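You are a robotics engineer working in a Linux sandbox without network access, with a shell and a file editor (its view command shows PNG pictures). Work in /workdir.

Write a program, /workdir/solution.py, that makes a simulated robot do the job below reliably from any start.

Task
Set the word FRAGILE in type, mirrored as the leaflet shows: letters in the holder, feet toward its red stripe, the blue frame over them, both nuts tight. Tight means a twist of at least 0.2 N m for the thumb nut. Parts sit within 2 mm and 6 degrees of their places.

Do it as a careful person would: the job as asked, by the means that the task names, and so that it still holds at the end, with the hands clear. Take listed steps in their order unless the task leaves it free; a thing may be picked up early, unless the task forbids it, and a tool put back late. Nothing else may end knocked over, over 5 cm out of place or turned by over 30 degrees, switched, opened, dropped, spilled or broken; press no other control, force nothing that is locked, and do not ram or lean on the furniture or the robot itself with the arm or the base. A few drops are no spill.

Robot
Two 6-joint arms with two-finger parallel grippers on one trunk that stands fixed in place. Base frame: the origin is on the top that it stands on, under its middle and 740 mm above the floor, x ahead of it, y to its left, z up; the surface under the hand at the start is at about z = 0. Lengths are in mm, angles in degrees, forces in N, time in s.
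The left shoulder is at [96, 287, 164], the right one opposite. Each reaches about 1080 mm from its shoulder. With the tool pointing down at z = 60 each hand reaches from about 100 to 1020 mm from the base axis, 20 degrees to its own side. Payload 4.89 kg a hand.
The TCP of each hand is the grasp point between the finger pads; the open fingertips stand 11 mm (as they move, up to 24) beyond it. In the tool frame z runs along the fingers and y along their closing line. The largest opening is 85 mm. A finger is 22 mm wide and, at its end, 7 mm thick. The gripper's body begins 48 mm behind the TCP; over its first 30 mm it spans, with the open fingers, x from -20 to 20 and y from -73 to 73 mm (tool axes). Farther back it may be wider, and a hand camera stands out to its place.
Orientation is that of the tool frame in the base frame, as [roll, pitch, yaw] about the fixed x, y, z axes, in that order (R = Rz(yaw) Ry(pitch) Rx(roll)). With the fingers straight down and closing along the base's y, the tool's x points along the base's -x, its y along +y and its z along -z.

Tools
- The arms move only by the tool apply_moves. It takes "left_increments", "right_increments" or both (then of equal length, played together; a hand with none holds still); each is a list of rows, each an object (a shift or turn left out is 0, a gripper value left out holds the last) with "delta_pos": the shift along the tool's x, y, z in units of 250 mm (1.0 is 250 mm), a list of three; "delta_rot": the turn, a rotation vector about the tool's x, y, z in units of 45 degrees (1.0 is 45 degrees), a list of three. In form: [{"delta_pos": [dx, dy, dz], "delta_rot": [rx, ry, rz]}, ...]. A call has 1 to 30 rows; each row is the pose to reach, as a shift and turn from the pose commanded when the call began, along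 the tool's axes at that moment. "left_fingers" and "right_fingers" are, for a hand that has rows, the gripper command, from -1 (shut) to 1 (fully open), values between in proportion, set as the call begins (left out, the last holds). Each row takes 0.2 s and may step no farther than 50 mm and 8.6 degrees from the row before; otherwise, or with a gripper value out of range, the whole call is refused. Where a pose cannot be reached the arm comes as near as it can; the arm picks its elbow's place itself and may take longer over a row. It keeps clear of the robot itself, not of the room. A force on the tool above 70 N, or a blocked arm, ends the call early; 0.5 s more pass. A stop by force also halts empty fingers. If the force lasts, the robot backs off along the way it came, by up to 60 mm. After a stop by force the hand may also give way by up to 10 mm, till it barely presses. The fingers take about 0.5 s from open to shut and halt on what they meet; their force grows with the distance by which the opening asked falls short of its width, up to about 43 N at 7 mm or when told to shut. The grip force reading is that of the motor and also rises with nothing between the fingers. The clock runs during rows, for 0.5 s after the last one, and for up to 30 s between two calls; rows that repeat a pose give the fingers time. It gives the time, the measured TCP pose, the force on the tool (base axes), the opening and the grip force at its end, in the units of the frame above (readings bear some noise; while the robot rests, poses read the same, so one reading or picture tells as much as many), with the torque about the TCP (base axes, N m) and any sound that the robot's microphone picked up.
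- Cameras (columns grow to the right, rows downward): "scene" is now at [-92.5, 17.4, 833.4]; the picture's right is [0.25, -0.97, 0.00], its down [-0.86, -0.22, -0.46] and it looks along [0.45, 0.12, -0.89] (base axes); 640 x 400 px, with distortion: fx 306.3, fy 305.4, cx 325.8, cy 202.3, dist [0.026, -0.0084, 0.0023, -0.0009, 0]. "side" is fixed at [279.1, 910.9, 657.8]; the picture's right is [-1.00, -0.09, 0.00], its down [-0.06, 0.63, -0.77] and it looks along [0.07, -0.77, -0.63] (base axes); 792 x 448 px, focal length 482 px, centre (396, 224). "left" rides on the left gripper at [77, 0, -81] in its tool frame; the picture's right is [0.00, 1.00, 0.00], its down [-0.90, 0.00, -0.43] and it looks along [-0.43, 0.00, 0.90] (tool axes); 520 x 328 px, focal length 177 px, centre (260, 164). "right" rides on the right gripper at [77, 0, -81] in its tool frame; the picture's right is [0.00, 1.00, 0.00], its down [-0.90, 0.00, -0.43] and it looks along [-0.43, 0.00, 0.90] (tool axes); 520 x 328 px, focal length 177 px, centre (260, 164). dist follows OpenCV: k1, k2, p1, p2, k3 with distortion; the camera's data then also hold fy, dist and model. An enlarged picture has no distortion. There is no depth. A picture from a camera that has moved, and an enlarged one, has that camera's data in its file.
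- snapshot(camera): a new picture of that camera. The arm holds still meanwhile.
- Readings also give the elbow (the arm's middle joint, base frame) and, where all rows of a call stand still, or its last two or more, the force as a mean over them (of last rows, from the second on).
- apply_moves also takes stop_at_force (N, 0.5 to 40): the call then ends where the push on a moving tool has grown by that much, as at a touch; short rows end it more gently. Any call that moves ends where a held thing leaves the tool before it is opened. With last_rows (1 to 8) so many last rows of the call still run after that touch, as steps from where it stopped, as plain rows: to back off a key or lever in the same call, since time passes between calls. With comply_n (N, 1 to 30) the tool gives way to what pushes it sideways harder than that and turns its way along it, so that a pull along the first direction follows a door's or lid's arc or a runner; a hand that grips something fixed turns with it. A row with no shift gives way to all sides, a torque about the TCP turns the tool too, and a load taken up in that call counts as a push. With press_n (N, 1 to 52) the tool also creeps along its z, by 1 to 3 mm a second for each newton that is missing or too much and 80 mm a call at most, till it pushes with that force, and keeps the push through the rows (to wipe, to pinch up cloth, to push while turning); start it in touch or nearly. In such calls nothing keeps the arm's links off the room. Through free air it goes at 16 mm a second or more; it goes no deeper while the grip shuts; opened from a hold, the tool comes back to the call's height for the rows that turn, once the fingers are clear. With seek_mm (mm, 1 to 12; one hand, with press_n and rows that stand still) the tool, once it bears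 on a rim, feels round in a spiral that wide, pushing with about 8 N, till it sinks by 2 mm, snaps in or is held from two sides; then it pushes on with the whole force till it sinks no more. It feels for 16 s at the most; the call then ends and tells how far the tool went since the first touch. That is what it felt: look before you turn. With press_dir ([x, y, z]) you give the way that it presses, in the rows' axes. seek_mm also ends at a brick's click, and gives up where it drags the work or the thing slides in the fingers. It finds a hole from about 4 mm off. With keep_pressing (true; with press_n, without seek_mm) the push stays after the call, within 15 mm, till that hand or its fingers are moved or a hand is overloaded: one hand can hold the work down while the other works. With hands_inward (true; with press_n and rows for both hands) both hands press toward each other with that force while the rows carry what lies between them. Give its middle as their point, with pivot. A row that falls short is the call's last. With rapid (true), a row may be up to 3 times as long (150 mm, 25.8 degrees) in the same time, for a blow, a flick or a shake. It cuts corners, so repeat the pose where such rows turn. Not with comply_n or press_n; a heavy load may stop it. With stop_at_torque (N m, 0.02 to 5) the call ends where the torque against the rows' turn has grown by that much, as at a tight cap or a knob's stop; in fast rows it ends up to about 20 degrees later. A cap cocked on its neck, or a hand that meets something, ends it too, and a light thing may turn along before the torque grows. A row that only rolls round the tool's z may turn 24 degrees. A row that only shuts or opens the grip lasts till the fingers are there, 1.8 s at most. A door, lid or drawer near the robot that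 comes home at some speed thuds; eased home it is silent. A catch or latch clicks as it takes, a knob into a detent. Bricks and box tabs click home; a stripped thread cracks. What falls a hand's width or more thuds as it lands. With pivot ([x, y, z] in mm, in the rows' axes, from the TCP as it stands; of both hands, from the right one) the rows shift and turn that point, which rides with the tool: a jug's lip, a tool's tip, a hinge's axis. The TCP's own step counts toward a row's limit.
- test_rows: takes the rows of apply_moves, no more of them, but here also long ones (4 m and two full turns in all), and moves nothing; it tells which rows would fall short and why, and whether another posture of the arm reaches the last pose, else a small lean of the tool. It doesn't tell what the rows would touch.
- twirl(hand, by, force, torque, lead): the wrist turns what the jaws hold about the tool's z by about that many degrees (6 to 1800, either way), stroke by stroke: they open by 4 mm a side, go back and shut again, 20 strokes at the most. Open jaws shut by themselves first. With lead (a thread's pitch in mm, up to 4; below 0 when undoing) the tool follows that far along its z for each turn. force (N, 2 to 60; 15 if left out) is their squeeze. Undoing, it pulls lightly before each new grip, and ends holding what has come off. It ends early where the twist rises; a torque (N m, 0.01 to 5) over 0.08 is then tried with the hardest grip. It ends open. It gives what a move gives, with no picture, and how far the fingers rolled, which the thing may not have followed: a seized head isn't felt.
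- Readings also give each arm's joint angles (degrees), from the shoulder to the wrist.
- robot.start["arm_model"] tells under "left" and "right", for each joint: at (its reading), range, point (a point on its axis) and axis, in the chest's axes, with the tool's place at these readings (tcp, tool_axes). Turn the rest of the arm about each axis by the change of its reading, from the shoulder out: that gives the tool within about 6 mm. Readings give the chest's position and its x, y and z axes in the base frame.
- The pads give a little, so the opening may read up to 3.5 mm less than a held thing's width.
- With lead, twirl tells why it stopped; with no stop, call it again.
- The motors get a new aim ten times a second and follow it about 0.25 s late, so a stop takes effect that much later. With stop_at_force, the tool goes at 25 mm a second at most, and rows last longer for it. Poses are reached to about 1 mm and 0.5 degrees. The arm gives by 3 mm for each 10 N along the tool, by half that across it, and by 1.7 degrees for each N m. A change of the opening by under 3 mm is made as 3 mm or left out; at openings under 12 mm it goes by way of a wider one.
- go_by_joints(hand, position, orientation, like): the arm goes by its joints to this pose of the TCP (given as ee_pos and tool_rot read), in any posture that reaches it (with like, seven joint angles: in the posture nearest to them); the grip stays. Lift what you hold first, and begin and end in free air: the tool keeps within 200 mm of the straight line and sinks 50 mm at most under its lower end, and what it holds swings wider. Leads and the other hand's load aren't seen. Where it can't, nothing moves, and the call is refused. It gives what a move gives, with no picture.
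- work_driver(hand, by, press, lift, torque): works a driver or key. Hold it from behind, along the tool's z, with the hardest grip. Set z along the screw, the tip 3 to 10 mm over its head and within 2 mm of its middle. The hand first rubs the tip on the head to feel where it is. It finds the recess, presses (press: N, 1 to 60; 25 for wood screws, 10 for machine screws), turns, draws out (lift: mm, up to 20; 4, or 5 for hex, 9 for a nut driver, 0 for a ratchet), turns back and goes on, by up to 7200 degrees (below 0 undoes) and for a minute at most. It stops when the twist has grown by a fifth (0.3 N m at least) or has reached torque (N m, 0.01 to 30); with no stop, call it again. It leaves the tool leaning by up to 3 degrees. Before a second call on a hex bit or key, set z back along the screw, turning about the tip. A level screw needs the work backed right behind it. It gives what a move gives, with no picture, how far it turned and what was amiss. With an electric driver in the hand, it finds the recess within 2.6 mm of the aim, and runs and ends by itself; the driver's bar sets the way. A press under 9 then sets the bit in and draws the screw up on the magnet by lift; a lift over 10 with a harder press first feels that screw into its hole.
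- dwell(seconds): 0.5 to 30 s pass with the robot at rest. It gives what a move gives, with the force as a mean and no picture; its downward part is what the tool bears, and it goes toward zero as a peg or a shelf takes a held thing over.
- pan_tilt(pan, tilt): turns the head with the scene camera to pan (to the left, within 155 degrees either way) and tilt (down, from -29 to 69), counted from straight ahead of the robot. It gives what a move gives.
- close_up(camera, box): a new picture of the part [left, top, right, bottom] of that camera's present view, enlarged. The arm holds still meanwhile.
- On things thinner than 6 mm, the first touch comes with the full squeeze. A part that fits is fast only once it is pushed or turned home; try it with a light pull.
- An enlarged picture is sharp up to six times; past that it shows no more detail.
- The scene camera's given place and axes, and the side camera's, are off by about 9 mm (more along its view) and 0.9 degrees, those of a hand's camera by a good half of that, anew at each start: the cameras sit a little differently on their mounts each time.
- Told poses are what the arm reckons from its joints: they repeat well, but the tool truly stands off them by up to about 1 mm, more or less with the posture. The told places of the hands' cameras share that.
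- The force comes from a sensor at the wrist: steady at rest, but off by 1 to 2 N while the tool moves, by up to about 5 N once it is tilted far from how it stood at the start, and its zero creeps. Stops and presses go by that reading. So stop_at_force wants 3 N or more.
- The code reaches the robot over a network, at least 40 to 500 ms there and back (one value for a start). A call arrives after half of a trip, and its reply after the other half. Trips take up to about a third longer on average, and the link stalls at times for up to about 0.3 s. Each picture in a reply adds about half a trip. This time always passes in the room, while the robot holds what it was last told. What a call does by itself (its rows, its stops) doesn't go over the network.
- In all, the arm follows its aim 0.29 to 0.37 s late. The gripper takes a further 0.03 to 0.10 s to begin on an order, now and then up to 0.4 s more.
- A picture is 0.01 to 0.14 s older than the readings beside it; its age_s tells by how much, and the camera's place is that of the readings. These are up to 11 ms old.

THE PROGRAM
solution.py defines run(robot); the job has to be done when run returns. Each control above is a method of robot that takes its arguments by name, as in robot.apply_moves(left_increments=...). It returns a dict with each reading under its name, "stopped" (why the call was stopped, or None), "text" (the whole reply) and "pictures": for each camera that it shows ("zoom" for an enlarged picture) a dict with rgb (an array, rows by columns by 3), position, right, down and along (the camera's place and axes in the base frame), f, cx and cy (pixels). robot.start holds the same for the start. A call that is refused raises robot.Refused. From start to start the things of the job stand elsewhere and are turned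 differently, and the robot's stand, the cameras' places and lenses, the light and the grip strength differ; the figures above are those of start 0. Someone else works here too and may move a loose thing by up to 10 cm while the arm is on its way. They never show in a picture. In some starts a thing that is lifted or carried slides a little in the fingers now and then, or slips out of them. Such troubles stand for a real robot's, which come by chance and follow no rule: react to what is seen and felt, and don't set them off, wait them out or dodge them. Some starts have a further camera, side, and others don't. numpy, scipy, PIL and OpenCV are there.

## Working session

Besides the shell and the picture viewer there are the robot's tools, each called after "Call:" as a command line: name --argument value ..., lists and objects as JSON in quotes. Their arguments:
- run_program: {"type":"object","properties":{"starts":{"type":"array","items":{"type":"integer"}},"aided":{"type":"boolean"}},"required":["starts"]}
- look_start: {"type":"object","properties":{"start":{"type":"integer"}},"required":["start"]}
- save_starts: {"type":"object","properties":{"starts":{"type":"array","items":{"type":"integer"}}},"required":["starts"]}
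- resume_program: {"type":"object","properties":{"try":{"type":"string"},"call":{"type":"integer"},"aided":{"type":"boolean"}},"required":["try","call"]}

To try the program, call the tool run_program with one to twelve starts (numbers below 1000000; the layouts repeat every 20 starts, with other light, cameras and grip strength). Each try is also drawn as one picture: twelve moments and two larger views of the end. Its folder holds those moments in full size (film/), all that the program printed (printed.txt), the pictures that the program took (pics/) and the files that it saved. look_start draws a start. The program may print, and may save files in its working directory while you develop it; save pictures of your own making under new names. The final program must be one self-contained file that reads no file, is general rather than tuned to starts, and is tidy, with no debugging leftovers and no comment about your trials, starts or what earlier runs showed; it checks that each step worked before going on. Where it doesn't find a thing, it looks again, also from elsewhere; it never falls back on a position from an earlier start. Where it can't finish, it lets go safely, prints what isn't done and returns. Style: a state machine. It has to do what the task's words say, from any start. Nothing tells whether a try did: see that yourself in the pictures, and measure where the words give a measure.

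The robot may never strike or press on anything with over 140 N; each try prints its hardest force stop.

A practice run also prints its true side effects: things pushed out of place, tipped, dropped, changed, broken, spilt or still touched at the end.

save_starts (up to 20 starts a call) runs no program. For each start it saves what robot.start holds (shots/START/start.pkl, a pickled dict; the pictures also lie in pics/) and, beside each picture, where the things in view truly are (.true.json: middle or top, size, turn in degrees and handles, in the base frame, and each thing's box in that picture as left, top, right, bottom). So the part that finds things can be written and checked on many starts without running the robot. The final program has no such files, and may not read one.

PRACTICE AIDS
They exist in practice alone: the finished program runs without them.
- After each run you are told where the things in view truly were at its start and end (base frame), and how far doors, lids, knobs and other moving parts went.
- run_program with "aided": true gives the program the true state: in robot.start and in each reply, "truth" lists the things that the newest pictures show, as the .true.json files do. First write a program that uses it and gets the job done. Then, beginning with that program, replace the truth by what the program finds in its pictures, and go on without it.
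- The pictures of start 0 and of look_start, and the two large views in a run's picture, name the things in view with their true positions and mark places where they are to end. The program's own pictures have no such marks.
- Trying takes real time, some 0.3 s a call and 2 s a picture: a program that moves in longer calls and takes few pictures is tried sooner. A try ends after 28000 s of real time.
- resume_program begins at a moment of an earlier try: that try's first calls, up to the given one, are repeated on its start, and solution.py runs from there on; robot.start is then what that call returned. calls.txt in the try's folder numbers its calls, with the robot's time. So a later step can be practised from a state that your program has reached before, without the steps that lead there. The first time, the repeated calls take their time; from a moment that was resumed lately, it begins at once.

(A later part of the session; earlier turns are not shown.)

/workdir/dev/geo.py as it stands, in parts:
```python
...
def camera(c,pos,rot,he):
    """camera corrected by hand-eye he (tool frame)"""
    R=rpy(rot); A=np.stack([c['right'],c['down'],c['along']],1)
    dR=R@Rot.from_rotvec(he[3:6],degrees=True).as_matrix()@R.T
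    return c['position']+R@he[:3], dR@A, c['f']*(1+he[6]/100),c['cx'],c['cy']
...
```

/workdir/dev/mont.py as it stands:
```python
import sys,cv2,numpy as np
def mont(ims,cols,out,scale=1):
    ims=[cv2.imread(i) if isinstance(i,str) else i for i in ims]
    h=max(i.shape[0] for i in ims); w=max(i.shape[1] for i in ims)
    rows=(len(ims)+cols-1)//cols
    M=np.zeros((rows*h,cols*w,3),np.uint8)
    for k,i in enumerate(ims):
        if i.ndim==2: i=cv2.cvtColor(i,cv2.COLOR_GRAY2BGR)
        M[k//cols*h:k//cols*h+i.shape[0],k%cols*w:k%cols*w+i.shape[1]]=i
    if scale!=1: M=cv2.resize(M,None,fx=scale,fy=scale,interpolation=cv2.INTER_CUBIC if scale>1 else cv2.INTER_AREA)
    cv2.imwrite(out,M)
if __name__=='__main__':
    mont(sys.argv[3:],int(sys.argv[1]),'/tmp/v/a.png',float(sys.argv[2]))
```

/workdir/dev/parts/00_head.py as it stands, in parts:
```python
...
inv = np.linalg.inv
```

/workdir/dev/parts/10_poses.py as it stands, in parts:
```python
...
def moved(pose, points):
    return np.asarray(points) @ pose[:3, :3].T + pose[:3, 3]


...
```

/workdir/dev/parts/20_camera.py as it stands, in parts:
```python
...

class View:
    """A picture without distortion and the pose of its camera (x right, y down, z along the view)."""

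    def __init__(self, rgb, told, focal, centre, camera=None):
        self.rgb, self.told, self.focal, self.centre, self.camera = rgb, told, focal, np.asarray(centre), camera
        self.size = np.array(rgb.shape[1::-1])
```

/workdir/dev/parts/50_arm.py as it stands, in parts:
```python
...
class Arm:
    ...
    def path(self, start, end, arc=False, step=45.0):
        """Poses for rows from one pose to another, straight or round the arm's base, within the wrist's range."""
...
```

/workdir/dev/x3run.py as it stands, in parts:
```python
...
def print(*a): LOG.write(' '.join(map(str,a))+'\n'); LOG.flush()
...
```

Call:
run_program --starts '[100,102,103,104,105,106,107,109,111,112,113,116]' --aided true

```text
start 100: the program ran to its end; ended at 99 s after 97 calls; force stops 0; side effects: none; picture: runs/016_start100/film.png
truly, at the start (base frame, mm): type holder middle [304.0, 74.0, 20.0], turned 76.0 degrees; letter g type middle [347.0, 538.0, 18.0], turned -1.0 degrees; letter e type middle [400.0, -16.0, 18.0], turned 86.0 degrees; letter i type middle [328.0, 423.0, 24.0], turned -85.0 degrees; letter r type middle [279.0, 375.0, 24.0], turned 126.0 degrees; letter f type middle [428.0, 220.0, 18.0], turned 146.0 degrees; letter l type middle [199.0, 170.0, 18.0], turned 34.0 degrees; letter a type middle [441.0, 406.0, 21.0], turned -91.0 degrees; clamp frame middle [328.0, -135.0, 22.0], turned 0.0 degrees; thumb nut middle [288.0, -220.0, 13.0], turned 90.0 degrees; thumb nut middle [339.0, -230.0, 13.0], turned 9.0 degrees; letter p type middle [388.0, 307.0, 24.0], turned -88.0 degrees; type board middle [328.0, 365.0, 3.0], turned -90.0 degrees; type leaflet middle [573.0, 90.0, 133.0], turned -90.0 degrees; letter t type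 middle [268.0, 423.0, 24.0], turned -93.0 degrees; clamp board middle [328.0, -175.0, 9.0], turned -90.0 degrees
truly, at the end (base frame, mm): type holder middle [304.0, 74.0, 20.0], turned 76.0 degrees; letter g type middle [347.0, 538.0, 18.0], turned -1.0 degrees; letter e type middle [400.0, -16.0, 18.0], turned 86.0 degrees; letter i type middle [328.0, 423.0, 24.0], turned -85.0 degrees; letter r type middle [279.0, 375.0, 24.0], turned 126.0 degrees; letter f type middle [428.0, 220.0, 18.0], turned 146.0 degrees; letter l type middle [199.0, 170.0, 18.0], turned 34.0 degrees; letter a type middle [441.0, 406.0, 21.0], turned -91.0 degrees; clamp frame middle [328.0, -135.0, 22.0], turned 0.0 degrees; thumb nut middle [288.0, -220.0, 13.0], turned 90.0 degrees; thumb nut middle [339.0, -230.0, 13.0], turned 9.0 degrees

start 102: the program ran to its end; ended at 126 s after 115 calls; force stops 0; side effects: none; picture: runs/016_start102/film.png
truly, at the start (base frame, mm): type holder middle [296.0, 16.0, 20.0], turned -89.0 degrees; letter g type middle [277.0, 264.0, 24.0], turned 146.0 degrees; letter e type middle [191.0, 51.0, 18.0], turned -89.0 degrees; letter i type middle [328.0, 373.0, 24.0], turned -85.0 degrees; letter r type middle [328.0, 315.0, 24.0], turned -92.0 degrees; letter f type middle [188.0, 176.0, 18.0], turned -58.0 degrees; letter l type middle [377.0, 92.0, 18.0], turned 97.0 degrees; letter a type middle [324.0, 435.0, 10.0], turned -117.0 degrees; clamp frame middle [328.0, -185.0, 22.0], turned 0.0 degrees; thumb nut middle [366.0, -261.0, 13.0], turned 59.0 degrees; thumb nut middle [284.0, -315.0, 10.0], turned 171.0 degrees; type leaflet middle [573.0, 40.0, 133.0], turned -90.0 degrees; clamp board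 middle [328.0, -225.0, 9.0], turned -90.0 degrees; letter p type middle [388.0, 257.0, 24.0], turned -88.0 degrees; type board middle [328.0, 315.0, 3.0], turned -90.0 degrees
truly, at the end (base frame, mm): type holder middle [296.0, 16.0, 20.0], turned -89.0 degrees; letter g type middle [277.0, 264.0, 24.0], turned 146.0 degrees; letter e type middle [191.0, 51.0, 18.0], turned -89.0 degrees; letter i type middle [328.0, 373.0, 24.0], turned -85.0 degrees; letter r type middle [328.0, 315.0, 24.0], turned -92.0 degrees; letter f type middle [188.0, 176.0, 18.0], turned -58.0 degrees; letter l type middle [377.0, 92.0, 18.0], turned 97.0 degrees; letter a type middle [324.0, 435.0, 10.0], turned -117.0 degrees; clamp frame middle [328.0, -185.0, 22.0], turned 0.0 degrees; thumb nut middle [366.0, -261.0, 13.0], turned 59.0 degrees; thumb nut middle [284.0, -315.0, 10.0], turned 171.0 degrees

start 103: the program ran to its end; ended at 112 s after 85 calls; force stops 0; side effects: none; picture: runs/016_start103/film.png
truly, at the start (base frame, mm): type holder middle [243.0, -5.0, 20.0], turned 5.0 degrees; letter g type middle [362.0, 77.0, 18.0], turned 21.0 degrees; letter e type middle [387.0, 263.0, 22.0], turned -135.0 degrees; letter i type middle [268.0, 313.0, 24.0], turned -17.0 degrees; letter r type middle [236.0, 256.0, 24.0], turned 142.0 degrees; letter f type middle [161.0, 99.0, 18.0], turned -42.0 degrees; letter l type middle [493.0, 286.0, 18.0], turned 75.0 degrees; letter a type middle [136.0, 162.0, 18.0], turned -38.0 degrees; clamp frame middle [275.0, -235.0, 22.0], turned -1.0 degrees; thumb nut middle [277.0, -294.0, 13.0], turned -120.0 degrees; thumb nut middle [292.0, -345.0, 13.0], turned 131.0 degrees; type leaflet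 middle [523.0, -13.0, 133.0], turned -91.0 degrees; letter p type middle [338.0, 207.0, 24.0], turned -88.0 degrees; clamp board middle [274.0, -275.0, 9.0], turned -91.0 degrees
truly, at the end (base frame, mm): type holder middle [243.0, -5.0, 20.0], turned 5.0 degrees; letter g type middle [362.0, 77.0, 18.0], turned 21.0 degrees; letter e type middle [387.0, 263.0, 22.0], turned -135.0 degrees; letter i type middle [268.0, 313.0, 24.0], turned -17.0 degrees; letter r type middle [236.0, 256.0, 24.0], turned 142.0 degrees; letter f type middle [161.0, 99.0, 18.0], turned -42.0 degrees; letter l type middle [493.0, 286.0, 18.0], turned 75.0 degrees; letter a type middle [136.0, 162.0, 18.0], turned -38.0 degrees; clamp frame middle [275.0, -235.0, 22.0], turned -1.0 degrees; thumb nut middle [277.0, -294.0, 13.0], turned -120.0 degrees; thumb nut middle [292.0, -345.0, 13.0], turned 131.0 degrees

start 104: the program ran to its end; ended at 105 s after 96 calls; force stops 0; side effects: none; picture: runs/016_start104/film.png
truly, at the start (base frame, mm): type holder middle [259.0, -21.0, 20.0], turned -89.0 degrees; letter g type middle [257.0, 159.0, 22.0], turned 132.0 degrees; letter e type middle [275.0, 439.0, 18.0], turned 19.0 degrees; letter i type middle [278.0, 323.0, 24.0], turned -85.0 degrees; letter r type middle [278.0, 265.0, 24.0], turned -92.0 degrees; letter f type middle [173.0, -83.0, 18.0], turned 50.0 degrees; letter l type middle [95.0, 105.0, 18.0], turned -7.0 degrees; letter a type middle [336.0, 106.0, 18.0], turned -110.0 degrees; clamp frame middle [278.0, -235.0, 22.0], turned 0.0 degrees; thumb nut middle [271.0, -359.0, 13.0], turned -23.0 degrees; thumb nut middle [318.0, -320.0, 13.0], turned 90.0 degrees; type leaflet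 middle [524.0, -10.0, 133.0], turned -90.0 degrees; letter p type middle [338.0, 207.0, 24.0], turned -88.0 degrees; type board middle [278.0, 265.0, 3.0], turned -90.0 degrees; clamp board middle [278.0, -275.0, 9.0], turned -90.0 degrees; letter t type middle [218.0, 323.0, 24.0], turned -93.0 degrees
truly, at the end (base frame, mm): type holder middle [259.0, -21.0, 20.0], turned -89.0 degrees; letter g type middle [257.0, 159.0, 22.0], turned 132.0 degrees; letter e type middle [275.0, 439.0, 18.0], turned 19.0 degrees; letter i type middle [278.0, 323.0, 24.0], turned -85.0 degrees; letter r type middle [278.0, 265.0, 24.0], turned -92.0 degrees; letter f type middle [173.0, -83.0, 18.0], turned 50.0 degrees; letter l type middle [95.0, 105.0, 18.0], turned -7.0 degrees; letter a type middle [336.0, 106.0, 18.0], turned -110.0 degrees; clamp frame middle [278.0, -235.0, 22.0], turned 0.0 degrees; thumb nut middle [271.0, -359.0, 13.0], turned -23.0 degrees; thumb nut middle [318.0, -320.0, 13.0], turned 90.0 degrees

start 105: the program ran to its end; ended at 139 s after 109 calls; force stops 0; side effects: none; picture: runs/016_start105/film.png
truly, at the start (base frame, mm): type holder middle [343.0, 58.0, 20.0], turned -84.0 degrees; letter g type middle [443.0, 168.0, 18.0], turned -75.0 degrees; letter e type middle [219.0, 11.0, 18.0], turned -50.0 degrees; letter i type middle [328.0, 373.0, 24.0], turned -85.0 degrees; letter r type middle [289.0, 307.0, 24.0], turned -42.0 degrees; letter f type middle [233.0, 85.0, 18.0], turned 109.0 degrees; letter l type middle [478.0, 366.0, 18.0], turned 89.0 degrees; letter a type middle [180.0, 324.0, 18.0], turned 1.0 degrees; clamp frame middle [328.0, -185.0, 22.0], turned 0.0 degrees; thumb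 nut middle [286.0, -317.0, 9.0], turned 22.0 degrees; thumb nut middle [378.0, -243.0, 13.0], turned 157.0 degrees; type leaflet middle [573.0, 40.0, 133.0], turned -90.0 degrees; letter p type middle [388.0, 257.0, 24.0], turned -88.0 degrees; type board middle [328.0, 315.0, 3.0], turned -90.0 degrees; letter t type middle [268.0, 373.0, 24.0], turned -93.0 degrees; clamp board middle [328.0, -225.0, 9.0], turned -90.0 degrees
truly, at the end (base frame, mm): type holder middle [343.0, 58.0, 20.0], turned -84.0 degrees; letter g type middle [443.0, 168.0, 18.0], turned -75.0 degrees; letter e type middle [219.0, 11.0, 18.0], turned -50.0 degrees; letter i type middle [328.0, 373.0, 24.0], turned -85.0 degrees; letter r type middle [289.0, 307.0, 24.0], turned -42.0 degrees; letter f type middle [233.0, 85.0, 18.0], turned 109.0 degrees; letter l type middle [478.0, 366.0, 18.0], turned 89.0 degrees; letter a type middle [180.0, 324.0, 18.0], turned 1.0 degrees; clamp frame middle [328.0, -185.0, 22.0], turned 0.0 degrees; thumb nut middle [286.0, -317.0, 9.0], turned 22.0 degrees; thumb nut middle [378.0, -243.0, 13.0], turned 157.0 degrees

start 106: the program ran to its end; ended at 128 s after 105 calls; force stops 0; side effects: none; picture: runs/016_start106/film.png
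truly, at the start (base frame, mm): type holder middle [380.0, -24.0, 20.0], turned 87.0 degrees; letter g type middle [321.0, 394.0, 10.0], turned -85.0 degrees; letter e type middle [122.0, 140.0, 18.0], turned 48.0 degrees; letter i type middle [378.0, 323.0, 24.0], turned -85.0 degrees; letter r type middle [375.0, 253.0, 24.0], turned -109.0 degrees; letter f type middle [468.0, 264.0, 24.0], turned 180.0 degrees; letter l type middle [582.0, 265.0, 18.0], turned -104.0 degrees; letter a type middle [234.0, 134.0, 18.0], turned 100.0 degrees; clamp frame middle [358.0, -236.0, 22.0], turned -2.0 degrees; thumb nut middle [346.0, -311.0, 13.0], turned 41.0 degrees; thumb nut middle [395.0, -346.0, 13.0], turned 87.0 degrees; letter p type middle [438.0, 207.0, 24.0], turned -88.0 degrees; type leaflet middle [611.0, -20.0, 133.0], turned -92.0 degrees; type board middle [378.0, 265.0, 3.0], turned -90.0 degrees; clamp board middle [356.0, -276.0, 9.0], turned -92.0 degrees; letter t type middle [318.0, 323.0, 24.0], turned -93.0 degrees
truly, at the end (base frame, mm): type holder middle [380.0, -24.0, 20.0], turned 87.0 degrees; letter g type middle [321.0, 394.0, 10.0], turned -85.0 degrees; letter e type middle [122.0, 140.0, 18.0], turned 48.0 degrees; letter i type middle [378.0, 323.0, 24.0], turned -85.0 degrees; letter r type middle [375.0, 253.0, 24.0], turned -109.0 degrees; letter f type middle [468.0, 264.0, 24.0], turned 180.0 degrees; letter l type middle [582.0, 265.0, 18.0], turned -104.0 degrees; letter a type middle [234.0, 134.0, 18.0], turned 100.0 degrees; clamp frame middle [358.0, -236.0, 22.0], turned -2.0 degrees; thumb nut middle [346.0, -311.0, 13.0], turned 41.0 degrees; thumb nut middle [395.0, -346.0, 13.0], turned 87.0 degrees

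start 107: the program ran to its end; ended at 100 s after 96 calls; force stops 0; side effects: none; picture: runs/016_start107/film.png
truly, at the start (base frame, mm): type holder middle [336.0, -67.0, 20.0], turned 108.0 degrees; letter g type middle [73.0, 133.0, 18.0], turned -134.0 degrees; letter e type middle [347.0, 375.0, 18.0], turned -150.0 degrees; letter i type middle [328.0, 273.0, 24.0], turned -85.0 degrees; letter r type middle [328.0, 215.0, 24.0], turned -92.0 degrees; letter f type middle [48.0, 202.0, 18.0], turned 96.0 degrees; letter l type middle [287.0, 402.0, 18.0], turned 14.0 degrees; letter a type middle [250.0, 224.0, 24.0], turned 92.0 degrees; clamp frame middle [328.0, -285.0, 22.0], turned 0.0 degrees; thumb nut middle [304.0, -399.0, 13.0], turned -87.0 degrees; thumb nut middle [357.0, -424.0, 7.0], turned 39.0 degrees; type leaflet middle [573.0, -60.0, 133.0], turned -90.0 degrees; letter p type middle [388.0, 157.0, 24.0], turned -88.0 degrees; type board middle [328.0, 215.0, 3.0], turned -90.0 degrees; letter t type middle [268.0, 273.0, 24.0], turned -93.0 degrees; clamp board middle [328.0, -325.0, 9.0], turned -90.0 degrees
truly, at the end (base frame, mm): type holder middle [336.0, -67.0, 20.0], turned 108.0 degrees; letter g type middle [73.0, 133.0, 18.0], turned -134.0 degrees; letter e type middle [347.0, 375.0, 18.0], turned -150.0 degrees; letter i type middle [328.0, 273.0, 24.0], turned -85.0 degrees; letter r type middle [328.0, 215.0, 24.0], turned -92.0 degrees; letter f type middle [48.0, 202.0, 18.0], turned 96.0 degrees; letter l type middle [287.0, 402.0, 18.0], turned 14.0 degrees; letter a type middle [250.0, 224.0, 24.0], turned 92.0 degrees; clamp frame middle [328.0, -285.0, 22.0], turned 0.0 degrees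; thumb nut middle [304.0, -399.0, 13.0], turned -87.0 degrees; thumb nut middle [357.0, -424.0, 7.0], turned 39.0 degrees

start 109: the program ran to its end; ended at 101 s after 97 calls; force stops 0; side effects: none; picture: runs/016_start109/film.png
truly, at the start (base frame, mm): type holder middle [341.0, 6.0, 20.0], turned 172.0 degrees; letter g type middle [539.0, 242.0, 18.0], turned 4.0 degrees; letter e type middle [541.0, 331.0, 18.0], turned 80.0 degrees; letter i type middle [416.0, 314.0, 24.0], turned 139.0 degrees; letter r type middle [378.0, 265.0, 24.0], turned -92.0 degrees; letter f type middle [147.0, 46.0, 18.0], turned -131.0 degrees; letter l type middle [385.0, 111.0, 18.0], turned -65.0 degrees; letter a type middle [463.0, 89.0, 18.0], turned -61.0 degrees; clamp frame middle [369.0, -233.0, 22.0], turned -2.0 degrees; thumb nut middle [332.0, -288.0, 13.0], turned -98.0 degrees; thumb nut middle [399.0, -309.0, 13.0], turned -95.0 degrees; type leaflet middle [621.0, -16.0, 133.0], turned -92.0 degrees; letter p type middle [438.0, 207.0, 24.0], turned -88.0 degrees; type board middle [378.0, 265.0, 3.0], turned -90.0 degrees; clamp board middle [367.0, -273.0, 9.0], turned -92.0 degrees; letter t type middle [318.0, 323.0, 24.0], turned -93.0 degrees
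truly, at the end (base frame, mm): type holder middle [341.0, 6.0, 20.0], turned 172.0 degrees; letter g type middle [539.0, 242.0, 18.0], turned 4.0 degrees; letter e type middle [541.0, 331.0, 18.0], turned 80.0 degrees; letter i type middle [416.0, 314.0, 24.0], turned 139.0 degrees; letter r type middle [378.0, 265.0, 24.0], turned -92.0 degrees; letter f type middle [147.0, 46.0, 18.0], turned -131.0 degrees; letter l type middle [385.0, 111.0, 18.0], turned -65.0 degrees; letter a type middle [463.0, 89.0, 18.0], turned -61.0 degrees; clamp frame middle [369.0, -233.0, 22.0], turned -2.0 degrees; thumb nut middle [332.0, -288.0, 13.0], turned -98.0 degrees; thumb nut middle [399.0, -309.0, 13.0], turned -95.0 degrees

start 111: the program ran to its end; ended at 97 s after 97 calls; force stops 0; side effects: none; picture: runs/016_start111/film.png
truly, at the start (base frame, mm): type holder middle [401.0, -14.0, 20.0], turned -78.0 degrees; letter g type middle [311.0, 124.0, 18.0], turned -11.0 degrees; letter e type middle [226.0, 272.0, 18.0], turned 64.0 degrees; letter i type middle [378.0, 323.0, 24.0], turned -85.0 degrees; letter r type middle [350.0, 241.0, 24.0], turned 121.0 degrees; letter f type middle [216.0, -33.0, 18.0], turned 179.0 degrees; letter l type middle [224.0, 206.0, 18.0], turned -72.0 degrees; letter a type middle [386.0, 399.0, 18.0], turned -47.0 degrees; clamp frame middle [374.0, -232.0, 22.0], turned 0.0 degrees; thumb nut middle [354.0, -320.0, 13.0], turned 90.0 degrees; thumb nut middle [415.0, -317.0, 13.0], turned 90.0 degrees; type leaflet middle [617.0, -5.0, 133.0], turned -89.0 degrees; letter p type middle [438.0, 207.0, 24.0], turned -88.0 degrees; type board middle [378.0, 265.0, 3.0], turned -90.0 degrees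; clamp board middle [374.0, -272.0, 9.0], turned -90.0 degrees; letter t type middle [318.0, 323.0, 24.0], turned -93.0 degrees
truly, at the end (base frame, mm): type holder middle [401.0, -14.0, 20.0], turned -78.0 degrees; letter g type middle [311.0, 124.0, 18.0], turned -11.0 degrees; letter e type middle [226.0, 272.0, 18.0], turned 64.0 degrees; letter i type middle [378.0, 323.0, 24.0], turned -85.0 degrees; letter r type middle [350.0, 241.0, 24.0], turned 121.0 degrees; letter f type middle [216.0, -33.0, 18.0], turned 179.0 degrees; letter l type middle [224.0, 206.0, 18.0], turned -72.0 degrees; letter a type middle [386.0, 399.0, 18.0], turned -47.0 degrees; clamp frame middle [374.0, -232.0, 22.0], turned 0.0 degrees; thumb nut middle [354.0, -320.0, 13.0], turned 90.0 degrees; thumb nut middle [415.0, -317.0, 13.0], turned 90.0 degrees

start 112: the program crashed; ended at 20 s after 31 calls; force stops 1, the hardest at 70 N; side effects: none; picture: runs/016_start112/film.png
truly, at the start (base frame, mm): type holder middle [247.0, -72.0, 20.0], turned -12.0 degrees; letter g type middle [115.0, 265.0, 18.0], turned 157.0 degrees; letter e type middle [104.0, 47.0, 18.0], turned -57.0 degrees; letter i type middle [278.0, 323.0, 24.0], turned -85.0 degrees; letter r type middle [278.0, 265.0, 24.0], turned -92.0 degrees; letter f type middle [323.0, 399.0, 18.0], turned 168.0 degrees; letter l type middle [214.0, 100.0, 18.0], turned -149.0 degrees; letter a type middle [373.0, 50.0, 18.0], turned -37.0 degrees; clamp frame middle [279.0, -230.0, 22.0], turned 2.0 degrees; thumb nut middle [274.0, -334.0, 13.0], turned 35.0 degrees; thumb nut middle [322.0, -313.0, 13.0], turned 92.0 degrees; type leaflet middle [516.0, 4.0, 133.0], turned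 -88.0 degrees; letter p type middle [338.0, 207.0, 24.0], turned -88.0 degrees; clamp board middle [280.0, -270.0, 9.0], turned -88.0 degrees; type board middle [278.0, 265.0, 3.0], turned -90.0 degrees
truly, at the end (base frame, mm): type holder middle [247.0, -72.0, 20.0], turned -12.0 degrees; letter g type middle [115.0, 265.0, 18.0], turned 157.0 degrees; letter e type middle [104.0, 47.0, 18.0], turned -57.0 degrees; letter i type middle [278.0, 323.0, 24.0], turned -85.0 degrees; letter r type middle [278.0, 265.0, 24.0], turned -92.0 degrees; letter f type middle [323.0, 399.0, 18.0], turned 168.0 degrees; letter l type middle [214.0, 100.0, 18.0], turned -149.0 degrees; letter a type middle [373.0, 50.0, 18.0], turned -37.0 degrees; clamp frame middle [279.0, -230.0, 22.0], turned 2.0 degrees; thumb nut middle [274.0, -334.0, 13.0], turned 35.0 degrees; thumb nut middle [322.0, -313.0, 13.0], turned 92.0 degrees; letter p type middle [338.0, 207.0, 24.0], turned -88.0 degrees; type leaflet middle [516.0, 4.0, 133.0], turned -88.0 degrees; type board middle [278.0, 265.0, 3.0], turned -90.0 degrees
Traceback (most recent call last):
  File "solution.py", line 408, in run
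    look(arm,moved(H,[x,0,20]),190,lambda T,r,b:angle(T[:3,0],d)/10+abs(b-30)/10,1.6,'holder')
    ~~~~^^^^^^^^^^^^^^^^^^^^^^^^^^^^^^^^^^^^^^^^^^^^^^^^^^^^^^^^^^^^^^^^^^^^^^^^^^^^^^^^^^^^^^
  File "solution.py", line 390, in look
    if travel(arm,T):
       ~~~~~~^^^^^^^
  File "solution.py", line 373, in travel
    s=arm.follow(leg)
  File "solution.py", line 295, in follow
    stopped = self.link.call('apply_moves', **self.rows(part), **options)
  File "solution.py", line 168, in call
    self.reading = getattr(self.robot, control)(**arguments)
                   ~~~~~~~~~~~~~~~~~~~~~~~~~~~~^^^^^^^^^^^^^
Refused: row 1 steps farther than a row can; nothing moved

start 113: the program crashed; ended at 3 s after 4 calls; force stops 1, the hardest at 84 N; side effects: none; picture: runs/016_start113/film.png
truly, at the start (base frame, mm): type holder middle [260.0, 73.0, 20.0], turned -74.0 degrees; letter g type middle [380.0, 170.0, 18.0], turned -156.0 degrees; letter e type middle [405.0, 337.0, 18.0], turned 13.0 degrees; letter i type middle [320.0, 416.0, 24.0], turned 17.0 degrees; letter r type middle [257.0, 336.0, 24.0], turned -6.0 degrees; letter f type middle [139.0, 296.0, 18.0], turned 146.0 degrees; letter l type middle [110.0, 232.0, 18.0], turned -38.0 degrees; letter a type middle [443.0, 486.0, 18.0], turned -171.0 degrees; clamp frame middle [278.0, -135.0, 22.0], turned 0.0 degrees; thumb nut middle [321.0, -189.0, 13.0], turned -177.0 degrees; thumb nut middle [279.0, -273.0, 7.0], turned 20.0 degrees; type leaflet middle [523.0, 90.0, 133.0], turned -90.0 degrees; letter p type middle [338.0, 307.0, 24.0], turned -88.0 degrees; type board middle [278.0, 365.0, 3.0], turned -90.0 degrees; clamp board middle [278.0, -175.0, 9.0], turned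 -90.0 degrees
truly, at the end (base frame, mm): type holder middle [260.0, 73.0, 20.0], turned -74.0 degrees; letter g type middle [380.0, 170.0, 18.0], turned -156.0 degrees; letter e type middle [405.0, 337.0, 18.0], turned 13.0 degrees; letter i type middle [320.0, 416.0, 24.0], turned 17.0 degrees; letter r type middle [257.0, 336.0, 24.0], turned -6.0 degrees; letter f type middle [139.0, 296.0, 18.0], turned 146.0 degrees; letter l type middle [110.0, 232.0, 18.0], turned -38.0 degrees; letter a type middle [443.0, 486.0, 18.0], turned -171.0 degrees; clamp frame middle [278.0, -135.0, 22.0], turned 0.0 degrees; thumb nut middle [321.0, -189.0, 13.0], turned -177.0 degrees; thumb nut middle [279.0, -273.0, 7.0], turned 20.0 degrees; mailer leaflet middle [519.0, 925.0, 133.0], turned -90.0 degrees
Traceback (most recent call last):
  File "solution.py", line 341, in run
    print(link.call('apply_moves',**arms['left'].rows(legs['left'][i:i+20]),**arms['right'].rows(legs['right'][i:i+20])))
          ~~~~~~~~~^^^^^^^^^^^^^^^^^^^^^^^^^^^^^^^^^^^^^^^^^^^^^^^^^^^^^^^^^^^^^^^^^^^^^^^^^^^^^^^^^^^^^^^^^^^^^^^^^^^^^
  File "solution.py", line 168, in call
    self.reading = getattr(self.robot, control)(**arguments)
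                   ~~~~~~~~~~~~~~~~~~~~~~~~~~~~^^^^^^^^^^^^^
Refused: row 1 steps farther than a row can; nothing moved

start 116: the program ran to its end; ended at 112 s after 105 calls; force stops 0; side effects: none; picture: runs/016_start116/film.png
truly, at the start (base frame, mm): type holder middle [280.0, -64.0, 20.0], turned 19.0 degrees; letter g type middle [509.0, 186.0, 18.0], turned 53.0 degrees; letter e type middle [449.0, 222.0, 18.0], turned -9.0 degrees; letter i type middle [358.0, 264.0, 24.0], turned -118.0 degrees; letter r type middle [328.0, 215.0, 24.0], turned -92.0 degrees; letter f type middle [316.0, 59.0, 18.0], turned 8.0 degrees; letter l type middle [188.0, 48.0, 18.0], turned -102.0 degrees; letter a type middle [316.0, 114.0, 23.0], turned -155.0 degrees; clamp frame middle [328.0, -285.0, 22.0], turned 0.0 degrees; thumb nut middle [290.0, -417.0, 9.0], turned -57.0 degrees; thumb nut middle [368.0, -370.0, 13.0], turned 90.0 degrees; type leaflet middle [573.0, -60.0, 133.0], turned -90.0 degrees; letter p type middle [388.0, 157.0, 24.0], turned -88.0 degrees; clamp board middle [328.0, -325.0, 9.0], turned -90.0 degrees; type board middle [328.0, 215.0, 3.0], turned -90.0 degrees; letter t type middle [268.0, 273.0, 24.0], turned -93.0 degrees
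truly, at the end (base frame, mm): type holder middle [280.0, -64.0, 20.0], turned 19.0 degrees; letter g type middle [509.0, 186.0, 18.0], turned 53.0 degrees; letter e type middle [449.0, 222.0, 18.0], turned -9.0 degrees; letter i type middle [358.0, 264.0, 24.0], turned -118.0 degrees; letter r type middle [328.0, 215.0, 24.0], turned -92.0 degrees; letter f type middle [316.0, 59.0, 18.0], turned 8.0 degrees; letter l type middle [188.0, 48.0, 18.0], turned -102.0 degrees; letter a type middle [316.0, 114.0, 23.0], turned -155.0 degrees; clamp frame middle [328.0, -285.0, 22.0], turned 0.0 degrees; thumb nut middle [290.0, -417.0, 9.0], turned -57.0 degrees; thumb nut middle [368.0, -370.0, 13.0], turned 90.0 degrees
```

```bash
cd /workdir; cat runs/016_start113/log.txt | cut -c1-300; cat runs/016_start112/log.txt | cut -c1-300; cat runs/016_start1*/log.txt | grep -E "refused|NO LOOK|STOP|no route" | cut -c1-220 | head -30; python - <<'EOF'
import pickle,numpy as np
for s in range(20):
    st=pickle.load(open(f'shots/{s}/start.pkl','rb'))
    print(s,st['left_ee_pos'],st['left_tool_rot'][2],st['right_ee_pos'],st['right_tool_rot'][2]) if s in (12,13,3,4) else 0
EOF
ls runs/016_start113/film; cd dev; rm -f /tmp/v/a.png; python mont.py 2 1 $(ls ../runs/016_start113/film/* | sed -n '1p;$p') $(ls ../runs/016_start112/film/* | tail -2)
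```

```text
stopped in row 8 (right hand): the force on the tool passed its limit at 84 N (the readings are from after the stop); the commanded pose is now the measured one
None
None
[5 4] 20
STOP stopped in row 15 (left hand): the force on the tool passed its limit at 70 N (the readings are from after the stop); the commanded pose is now the measured one
refused left [180. 324. 112.] 219 20 left hand would fall short: row 5 (row 5: the arm would meet the robot's body; short by 25.0 mm and 7.0 degrees; no clear posture reaches the last pose from here; it does with the too
refused left [180. 324. 112.] 224 20 left hand would fall short: row 6, 7 (row 6: the arm would meet the robot's body; short by 14.0 mm and 6.0 degrees; no clear posture reaches the last pose from here; it does with the 
refused left [232. 354.  90.] 217 20 left hand would fall short: row 8, 9 (row 8: the arm would meet the robot's body; short by 6.0 mm and 6.0 degrees; no clear posture reaches the last pose from here; it does with the t
STOP stopped in row 15 (left hand): the force on the tool passed its limit at 70 N (the readings are from after the stop); the commanded pose is now the measured one
3 [477.1, 296.8, 321.1] -179.9 [570.9, -228.7, 340.7] -180.0
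4 [507.2, 240.7, 265.5] -180.0 [539.0, -154.7, 283.3] -180.0
12 [540.4, 149.9, 312.3] -180.0 [471.3, -304.5, 260.2] -179.9
13 [453.8, 449.7, 295.0] -180.0 [561.4, 0.3, 306.1] -179.7
00_0s.png
01_0s.png
02_0s.png
03_0s.png
04_0s.png
05_0s.png
06_3s.png
07_3s.png
08_3s.png
09_3s.png
10_3s.png
11_3s.png
```

View /tmp/v/a.png

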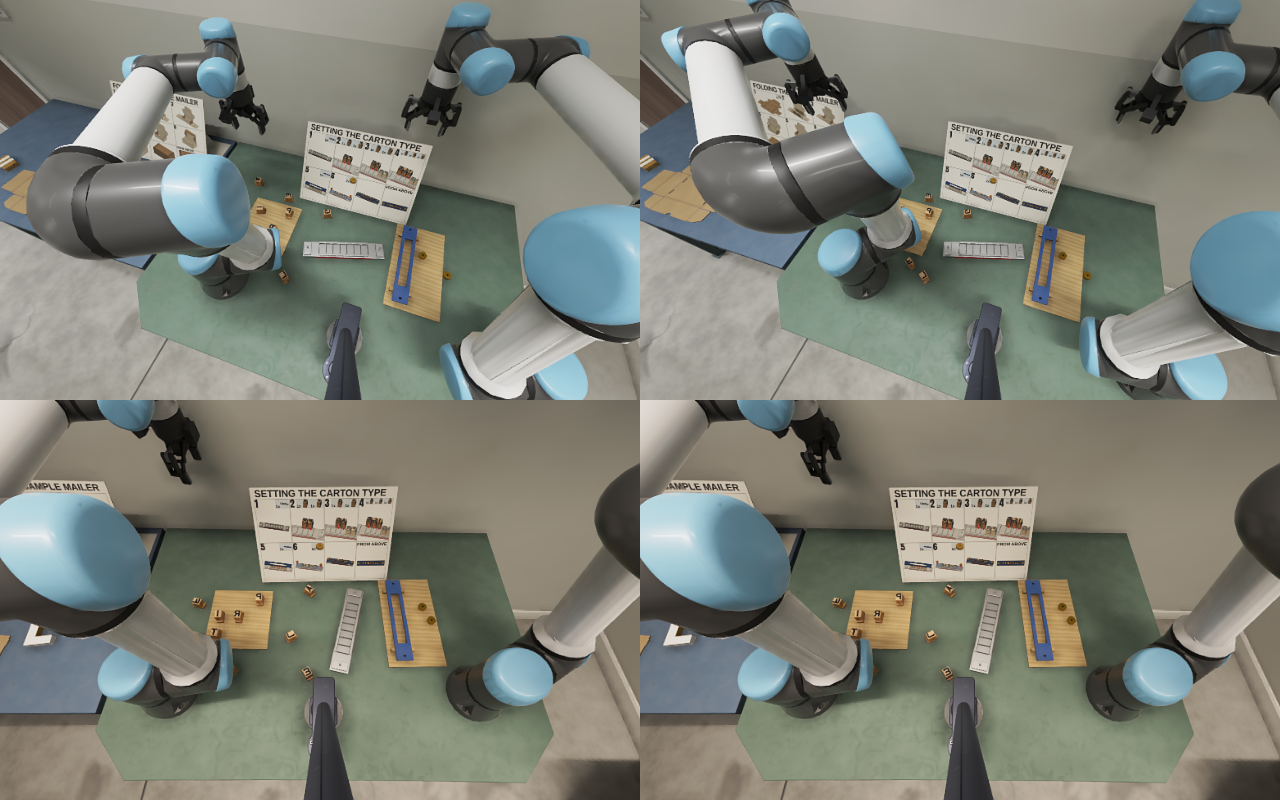

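```bash
cd /workdir/dev
cat > ds.py <<'EOF'
import glob,pickle,sys,numpy as np,cv2,time
from mont import mont
def load_code(upto=99):
    src=''.join(open(f).read() for f in sorted(glob.glob('/workdir/dev/parts/*.py')) if int(f.split('/')[-1][:2])<=upto)
    open('/tmp/sol.py','w').write(src); sys.path.insert(0,'/tmp')
    import sol; return sol
FILES={int(f.split('start')[1].split('/')[0]):f for f in sorted(glob.glob('/workdir/runs/*/data.pkl'))}
class Cam:
    def __init__(s): s.error=np.eye(4)
def data(sol,s):
    D=pickle.load(open(FILES[s],'rb')); D['cams']={n:Cam() for n in('scene','left','right')}
    for d in D['tiles']+D['views']: d['view']=sol.View(d['rgb'],d['told'],d['focal'],d['centre'],D['cams'][d.get('hand','scene')])
    D['all']={}
    for t in D['truth']+[t for v in D['views'] for t in v['truth']]: D['all'].setdefault((t['name'],tuple(np.round(np.array(t['centre'])/15)) if 'nut' in t['name'] else 0),t)
    return D
def proj(d,P):
    q=(np.atleast_2d(P)-d['told'][:3,3])@d['told'][:3,:3]
    return q[:,:2]/q[:,2:]*d['focal']+d['centre']
def crop(rgb,uv,r):
    return cv2.getRectSubPix(np.ascontiguousarray(rgb[...,::-1]),(2*r,2*r),(float(uv[0]),float(uv[1])))
EOF
rm -f /tmp/v/a.png; python - <<'EOF'
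from ds import *
sol=load_code(); ims=[]
for s in FILES:
    D=data(sol,s); row=[]
    for t in D['all'].values():
        if t['name'].startswith(('letter','thumb')):
            d=min(D['tiles'],key=lambda d:np.abs((proj(d,t['centre'])[0]-[320,198])/[320,198]).max())
            row.append(crop(d['rgb'],proj(d,t['centre'])[0],60))
    ims+=(row+[row[0]*0]*12)[:12]
mont(ims,12,'/tmp/v/a.png'); print(list(FILES))
EOF
```

```text
[101, 108, 110, 115, 100, 102, 103, 104, 105, 106, 107, 109, 111, 116]
```

View /tmp/v/a.png

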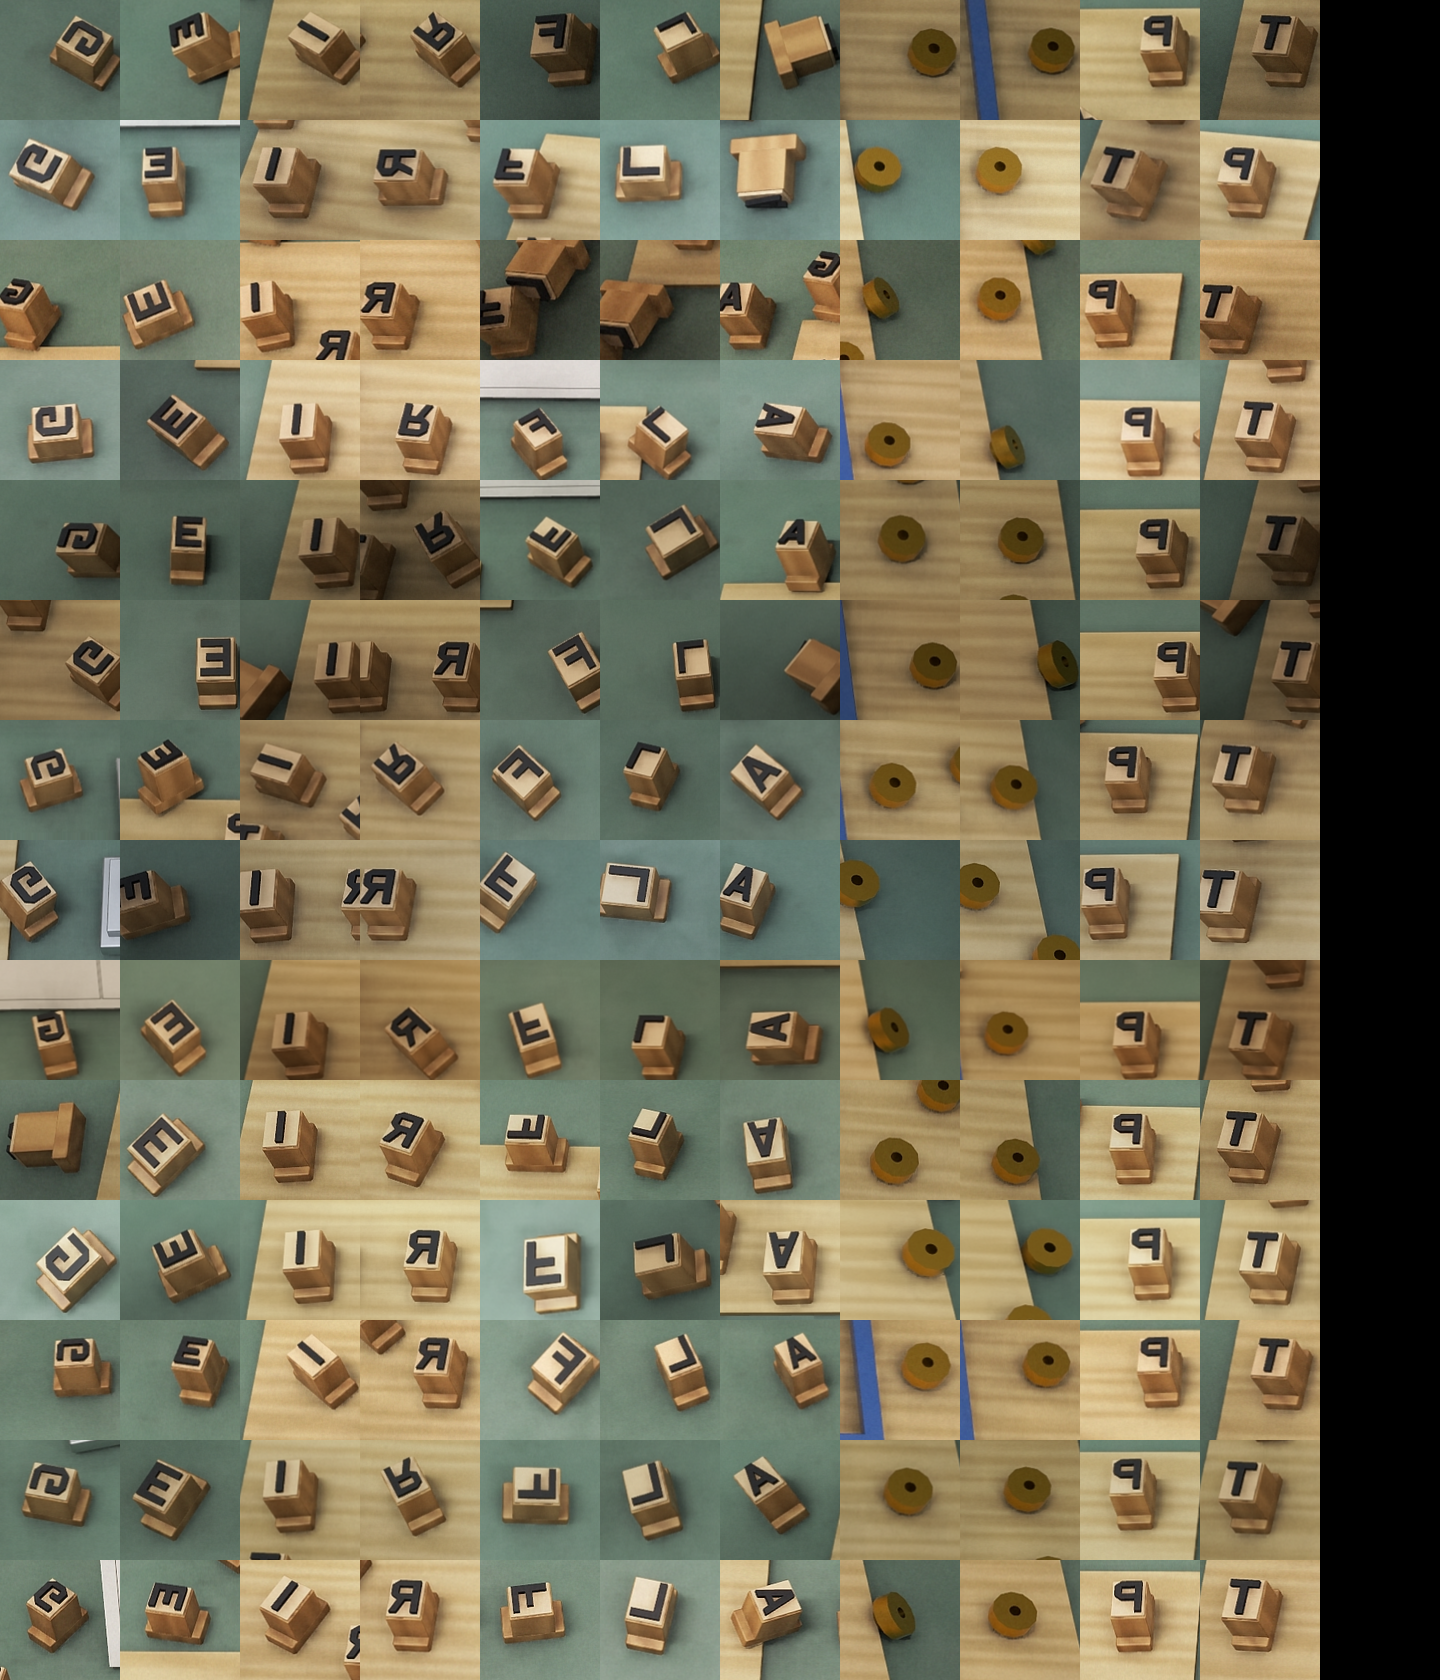

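```bash
cd /workdir/dev; rm -f /tmp/v/a.png; python - <<'EOF'
from ds import *
sol=load_code(); ims=[]
for s in (101,110,115,102,105,106,107,116):
    D=data(sol,s); row=[]
    V=[d for d in D['views'] if d['tag'].startswith(('letter','thumb'))]
    V=sorted(V,key=lambda d:-sum(e['tag']==d['tag'] for e in V))
    for d in V[:9]: row.append(crop(d['rgb'],proj(d,d['target'])[0],85))
    ims+=row
mont(ims,9,'/tmp/v/a.png')
EOF
```

```text
(no output)
```

View /tmp/v/a.png

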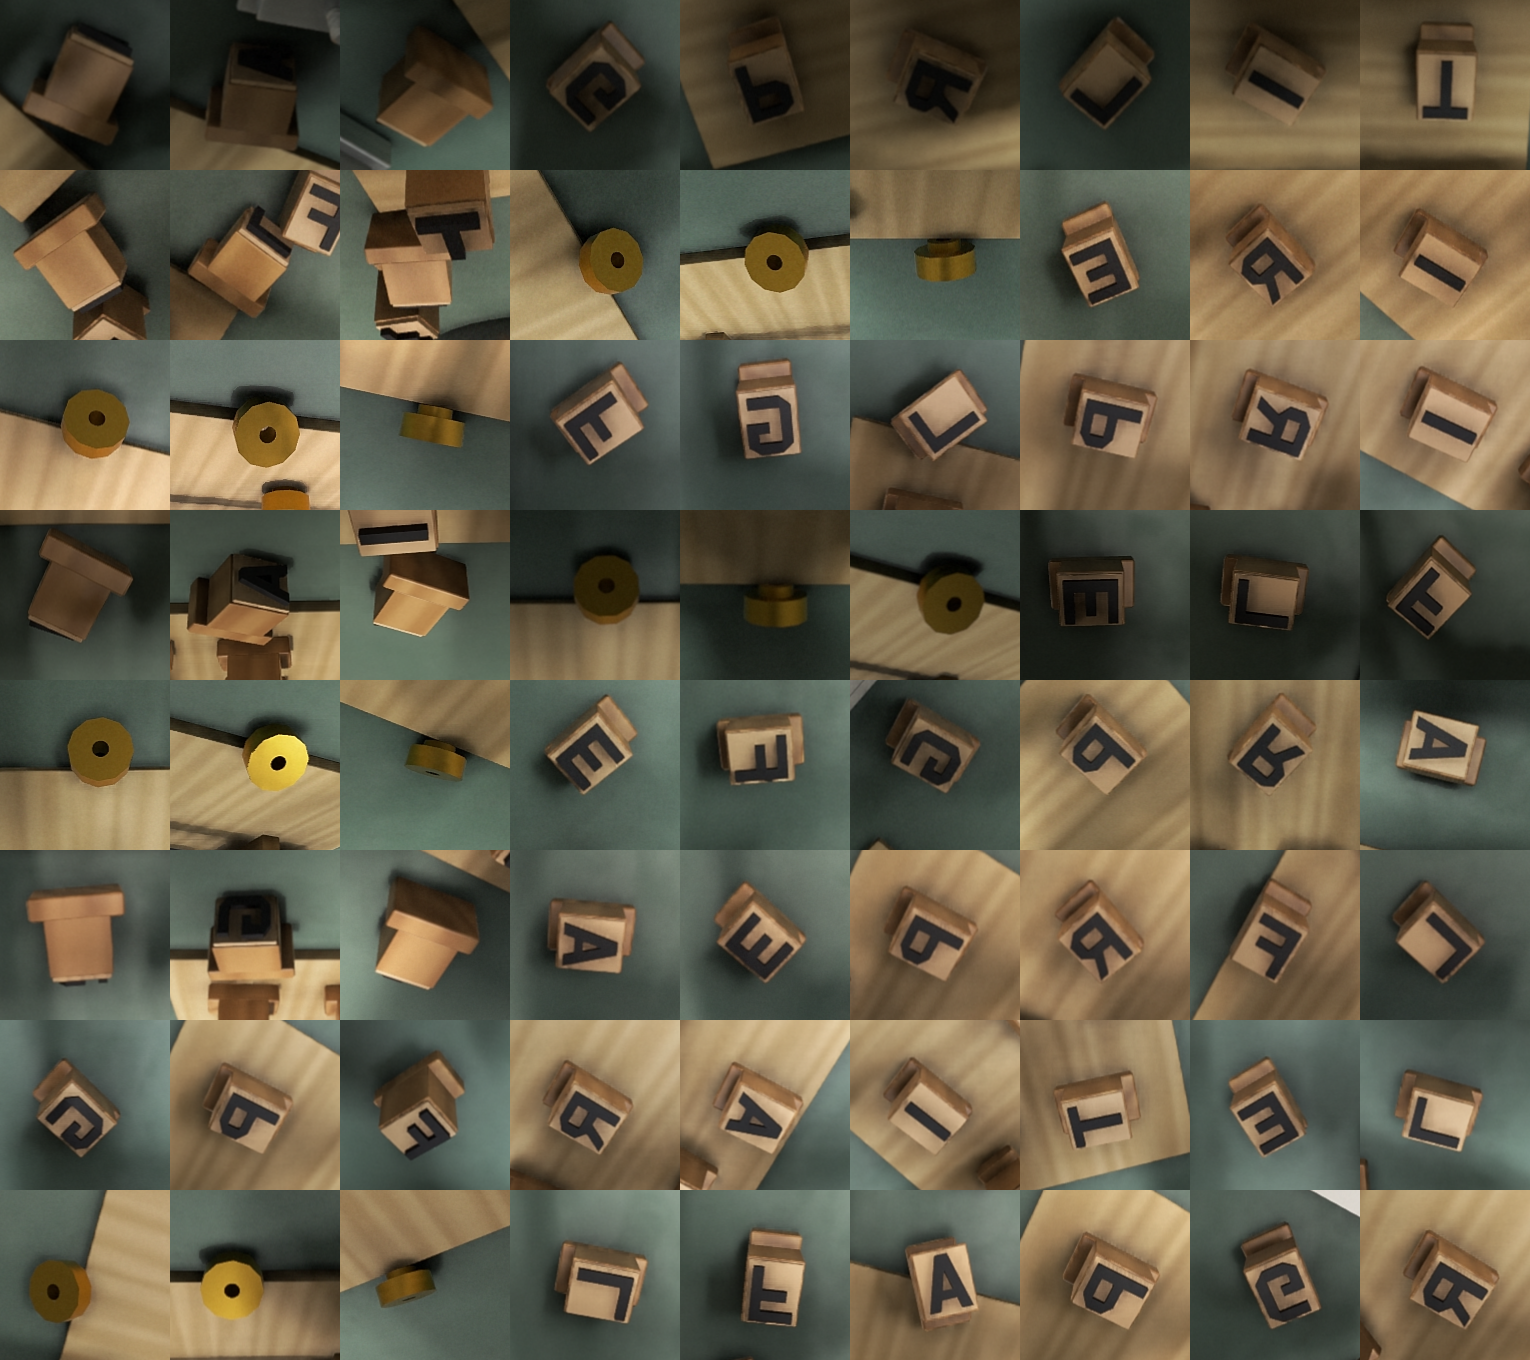

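```bash
cd /workdir/dev; python - <<'EOF'
s=open('parts/20_camera.py').read()
s=s[:s.index("class View:")]+'''class View:
    """A picture without distortion and the pose of its camera (x right, y down, z along the view)."""

    def __init__(self, rgb, told, focal, centre, camera):
        self.told, self.focal, self.centre, self.camera = told, focal, np.asarray(centre), camera
        self.size = np.array(rgb.shape[1::-1])
        self.tones = cv2.GaussianBlur(np.log(rgb.astype(np.float32) + 6), (0, 0), 0.8)

    @property
    def pose(self):
        return self.told @ self.camera.error

    @property
    def eye(self):
        return self.pose[:3, 3]

    def pixels(self, points):
        local = moved(inv(self.pose), points)
        return self.centre + self.focal * local[..., :2] / np.maximum(local[..., 2:], 1)

    def margin(self, points):
        """How far inside the picture the points lie, in pixels."""
        return (self.size / 2 - np.abs(self.pixels(points) - self.size / 2)).min(-1)

    def sample(self, points):
        """Logarithmic colours seen at a grid of points."""
        where = (self.pixels(points) - 0.5).astype(np.float32)
        return cv2.remap(self.tones, where, None, cv2.INTER_LINEAR, borderMode=cv2.BORDER_REPLICATE)

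    def onto(self, points, height):
        """Where the lines of sight through the points meet this height."""
        eye = self.eye
        return eye + (points - eye) * (height - eye[2]) / (points[..., 2:] - eye[2])


def grid(xs, ys, z=0.0):
    """Points with x along the first index and y along the second."""
    return np.stack(np.broadcast_arrays(np.asarray(xs, float)[:, None], np.asarray(ys, float)[None], z), -1)


'''
open('parts/20_camera.py','w').write(s)
EOF
rm -f /tmp/v/a.png; python - <<'EOF'
from ds import *
sol=load_code(); ims=[]
from scipy import ndimage
for s in (110,105,107):
    D=data(sol,s); P=sol.grid(np.arange(0,680,2),np.arange(-520,640,2),15)
    best=np.zeros(P.shape[:2]); M=np.zeros(P.shape,np.float32)
    for d in D['tiles']:
        v=d['view']; m=v.margin(P); k=m>best; M[k]=v.sample(P)[k]; best=np.maximum(best,m)
    M=cv2.GaussianBlur(M,(0,0),1)
    a=M[...,0]-M[...,1]; b=M[...,1]-M[...,2]; c=a-0.5*b
    disc=cv2.getStructuringElement(cv2.MORPH_ELLIPSE,(31,31))
    th=lambda x:cv2.morphologyEx(x,cv2.MORPH_TOPHAT,disc)
    f=lambda x:np.clip(x*255,0,255).astype(np.uint8)[::-1,::-1].copy()
    ims+=[f(np.exp(M[...,::-1])/255),f(th(c)*4),f(th(b))]
mont(ims,3,'/tmp/v/a.png',0.9)
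EOF
```

```text
(no output)
```

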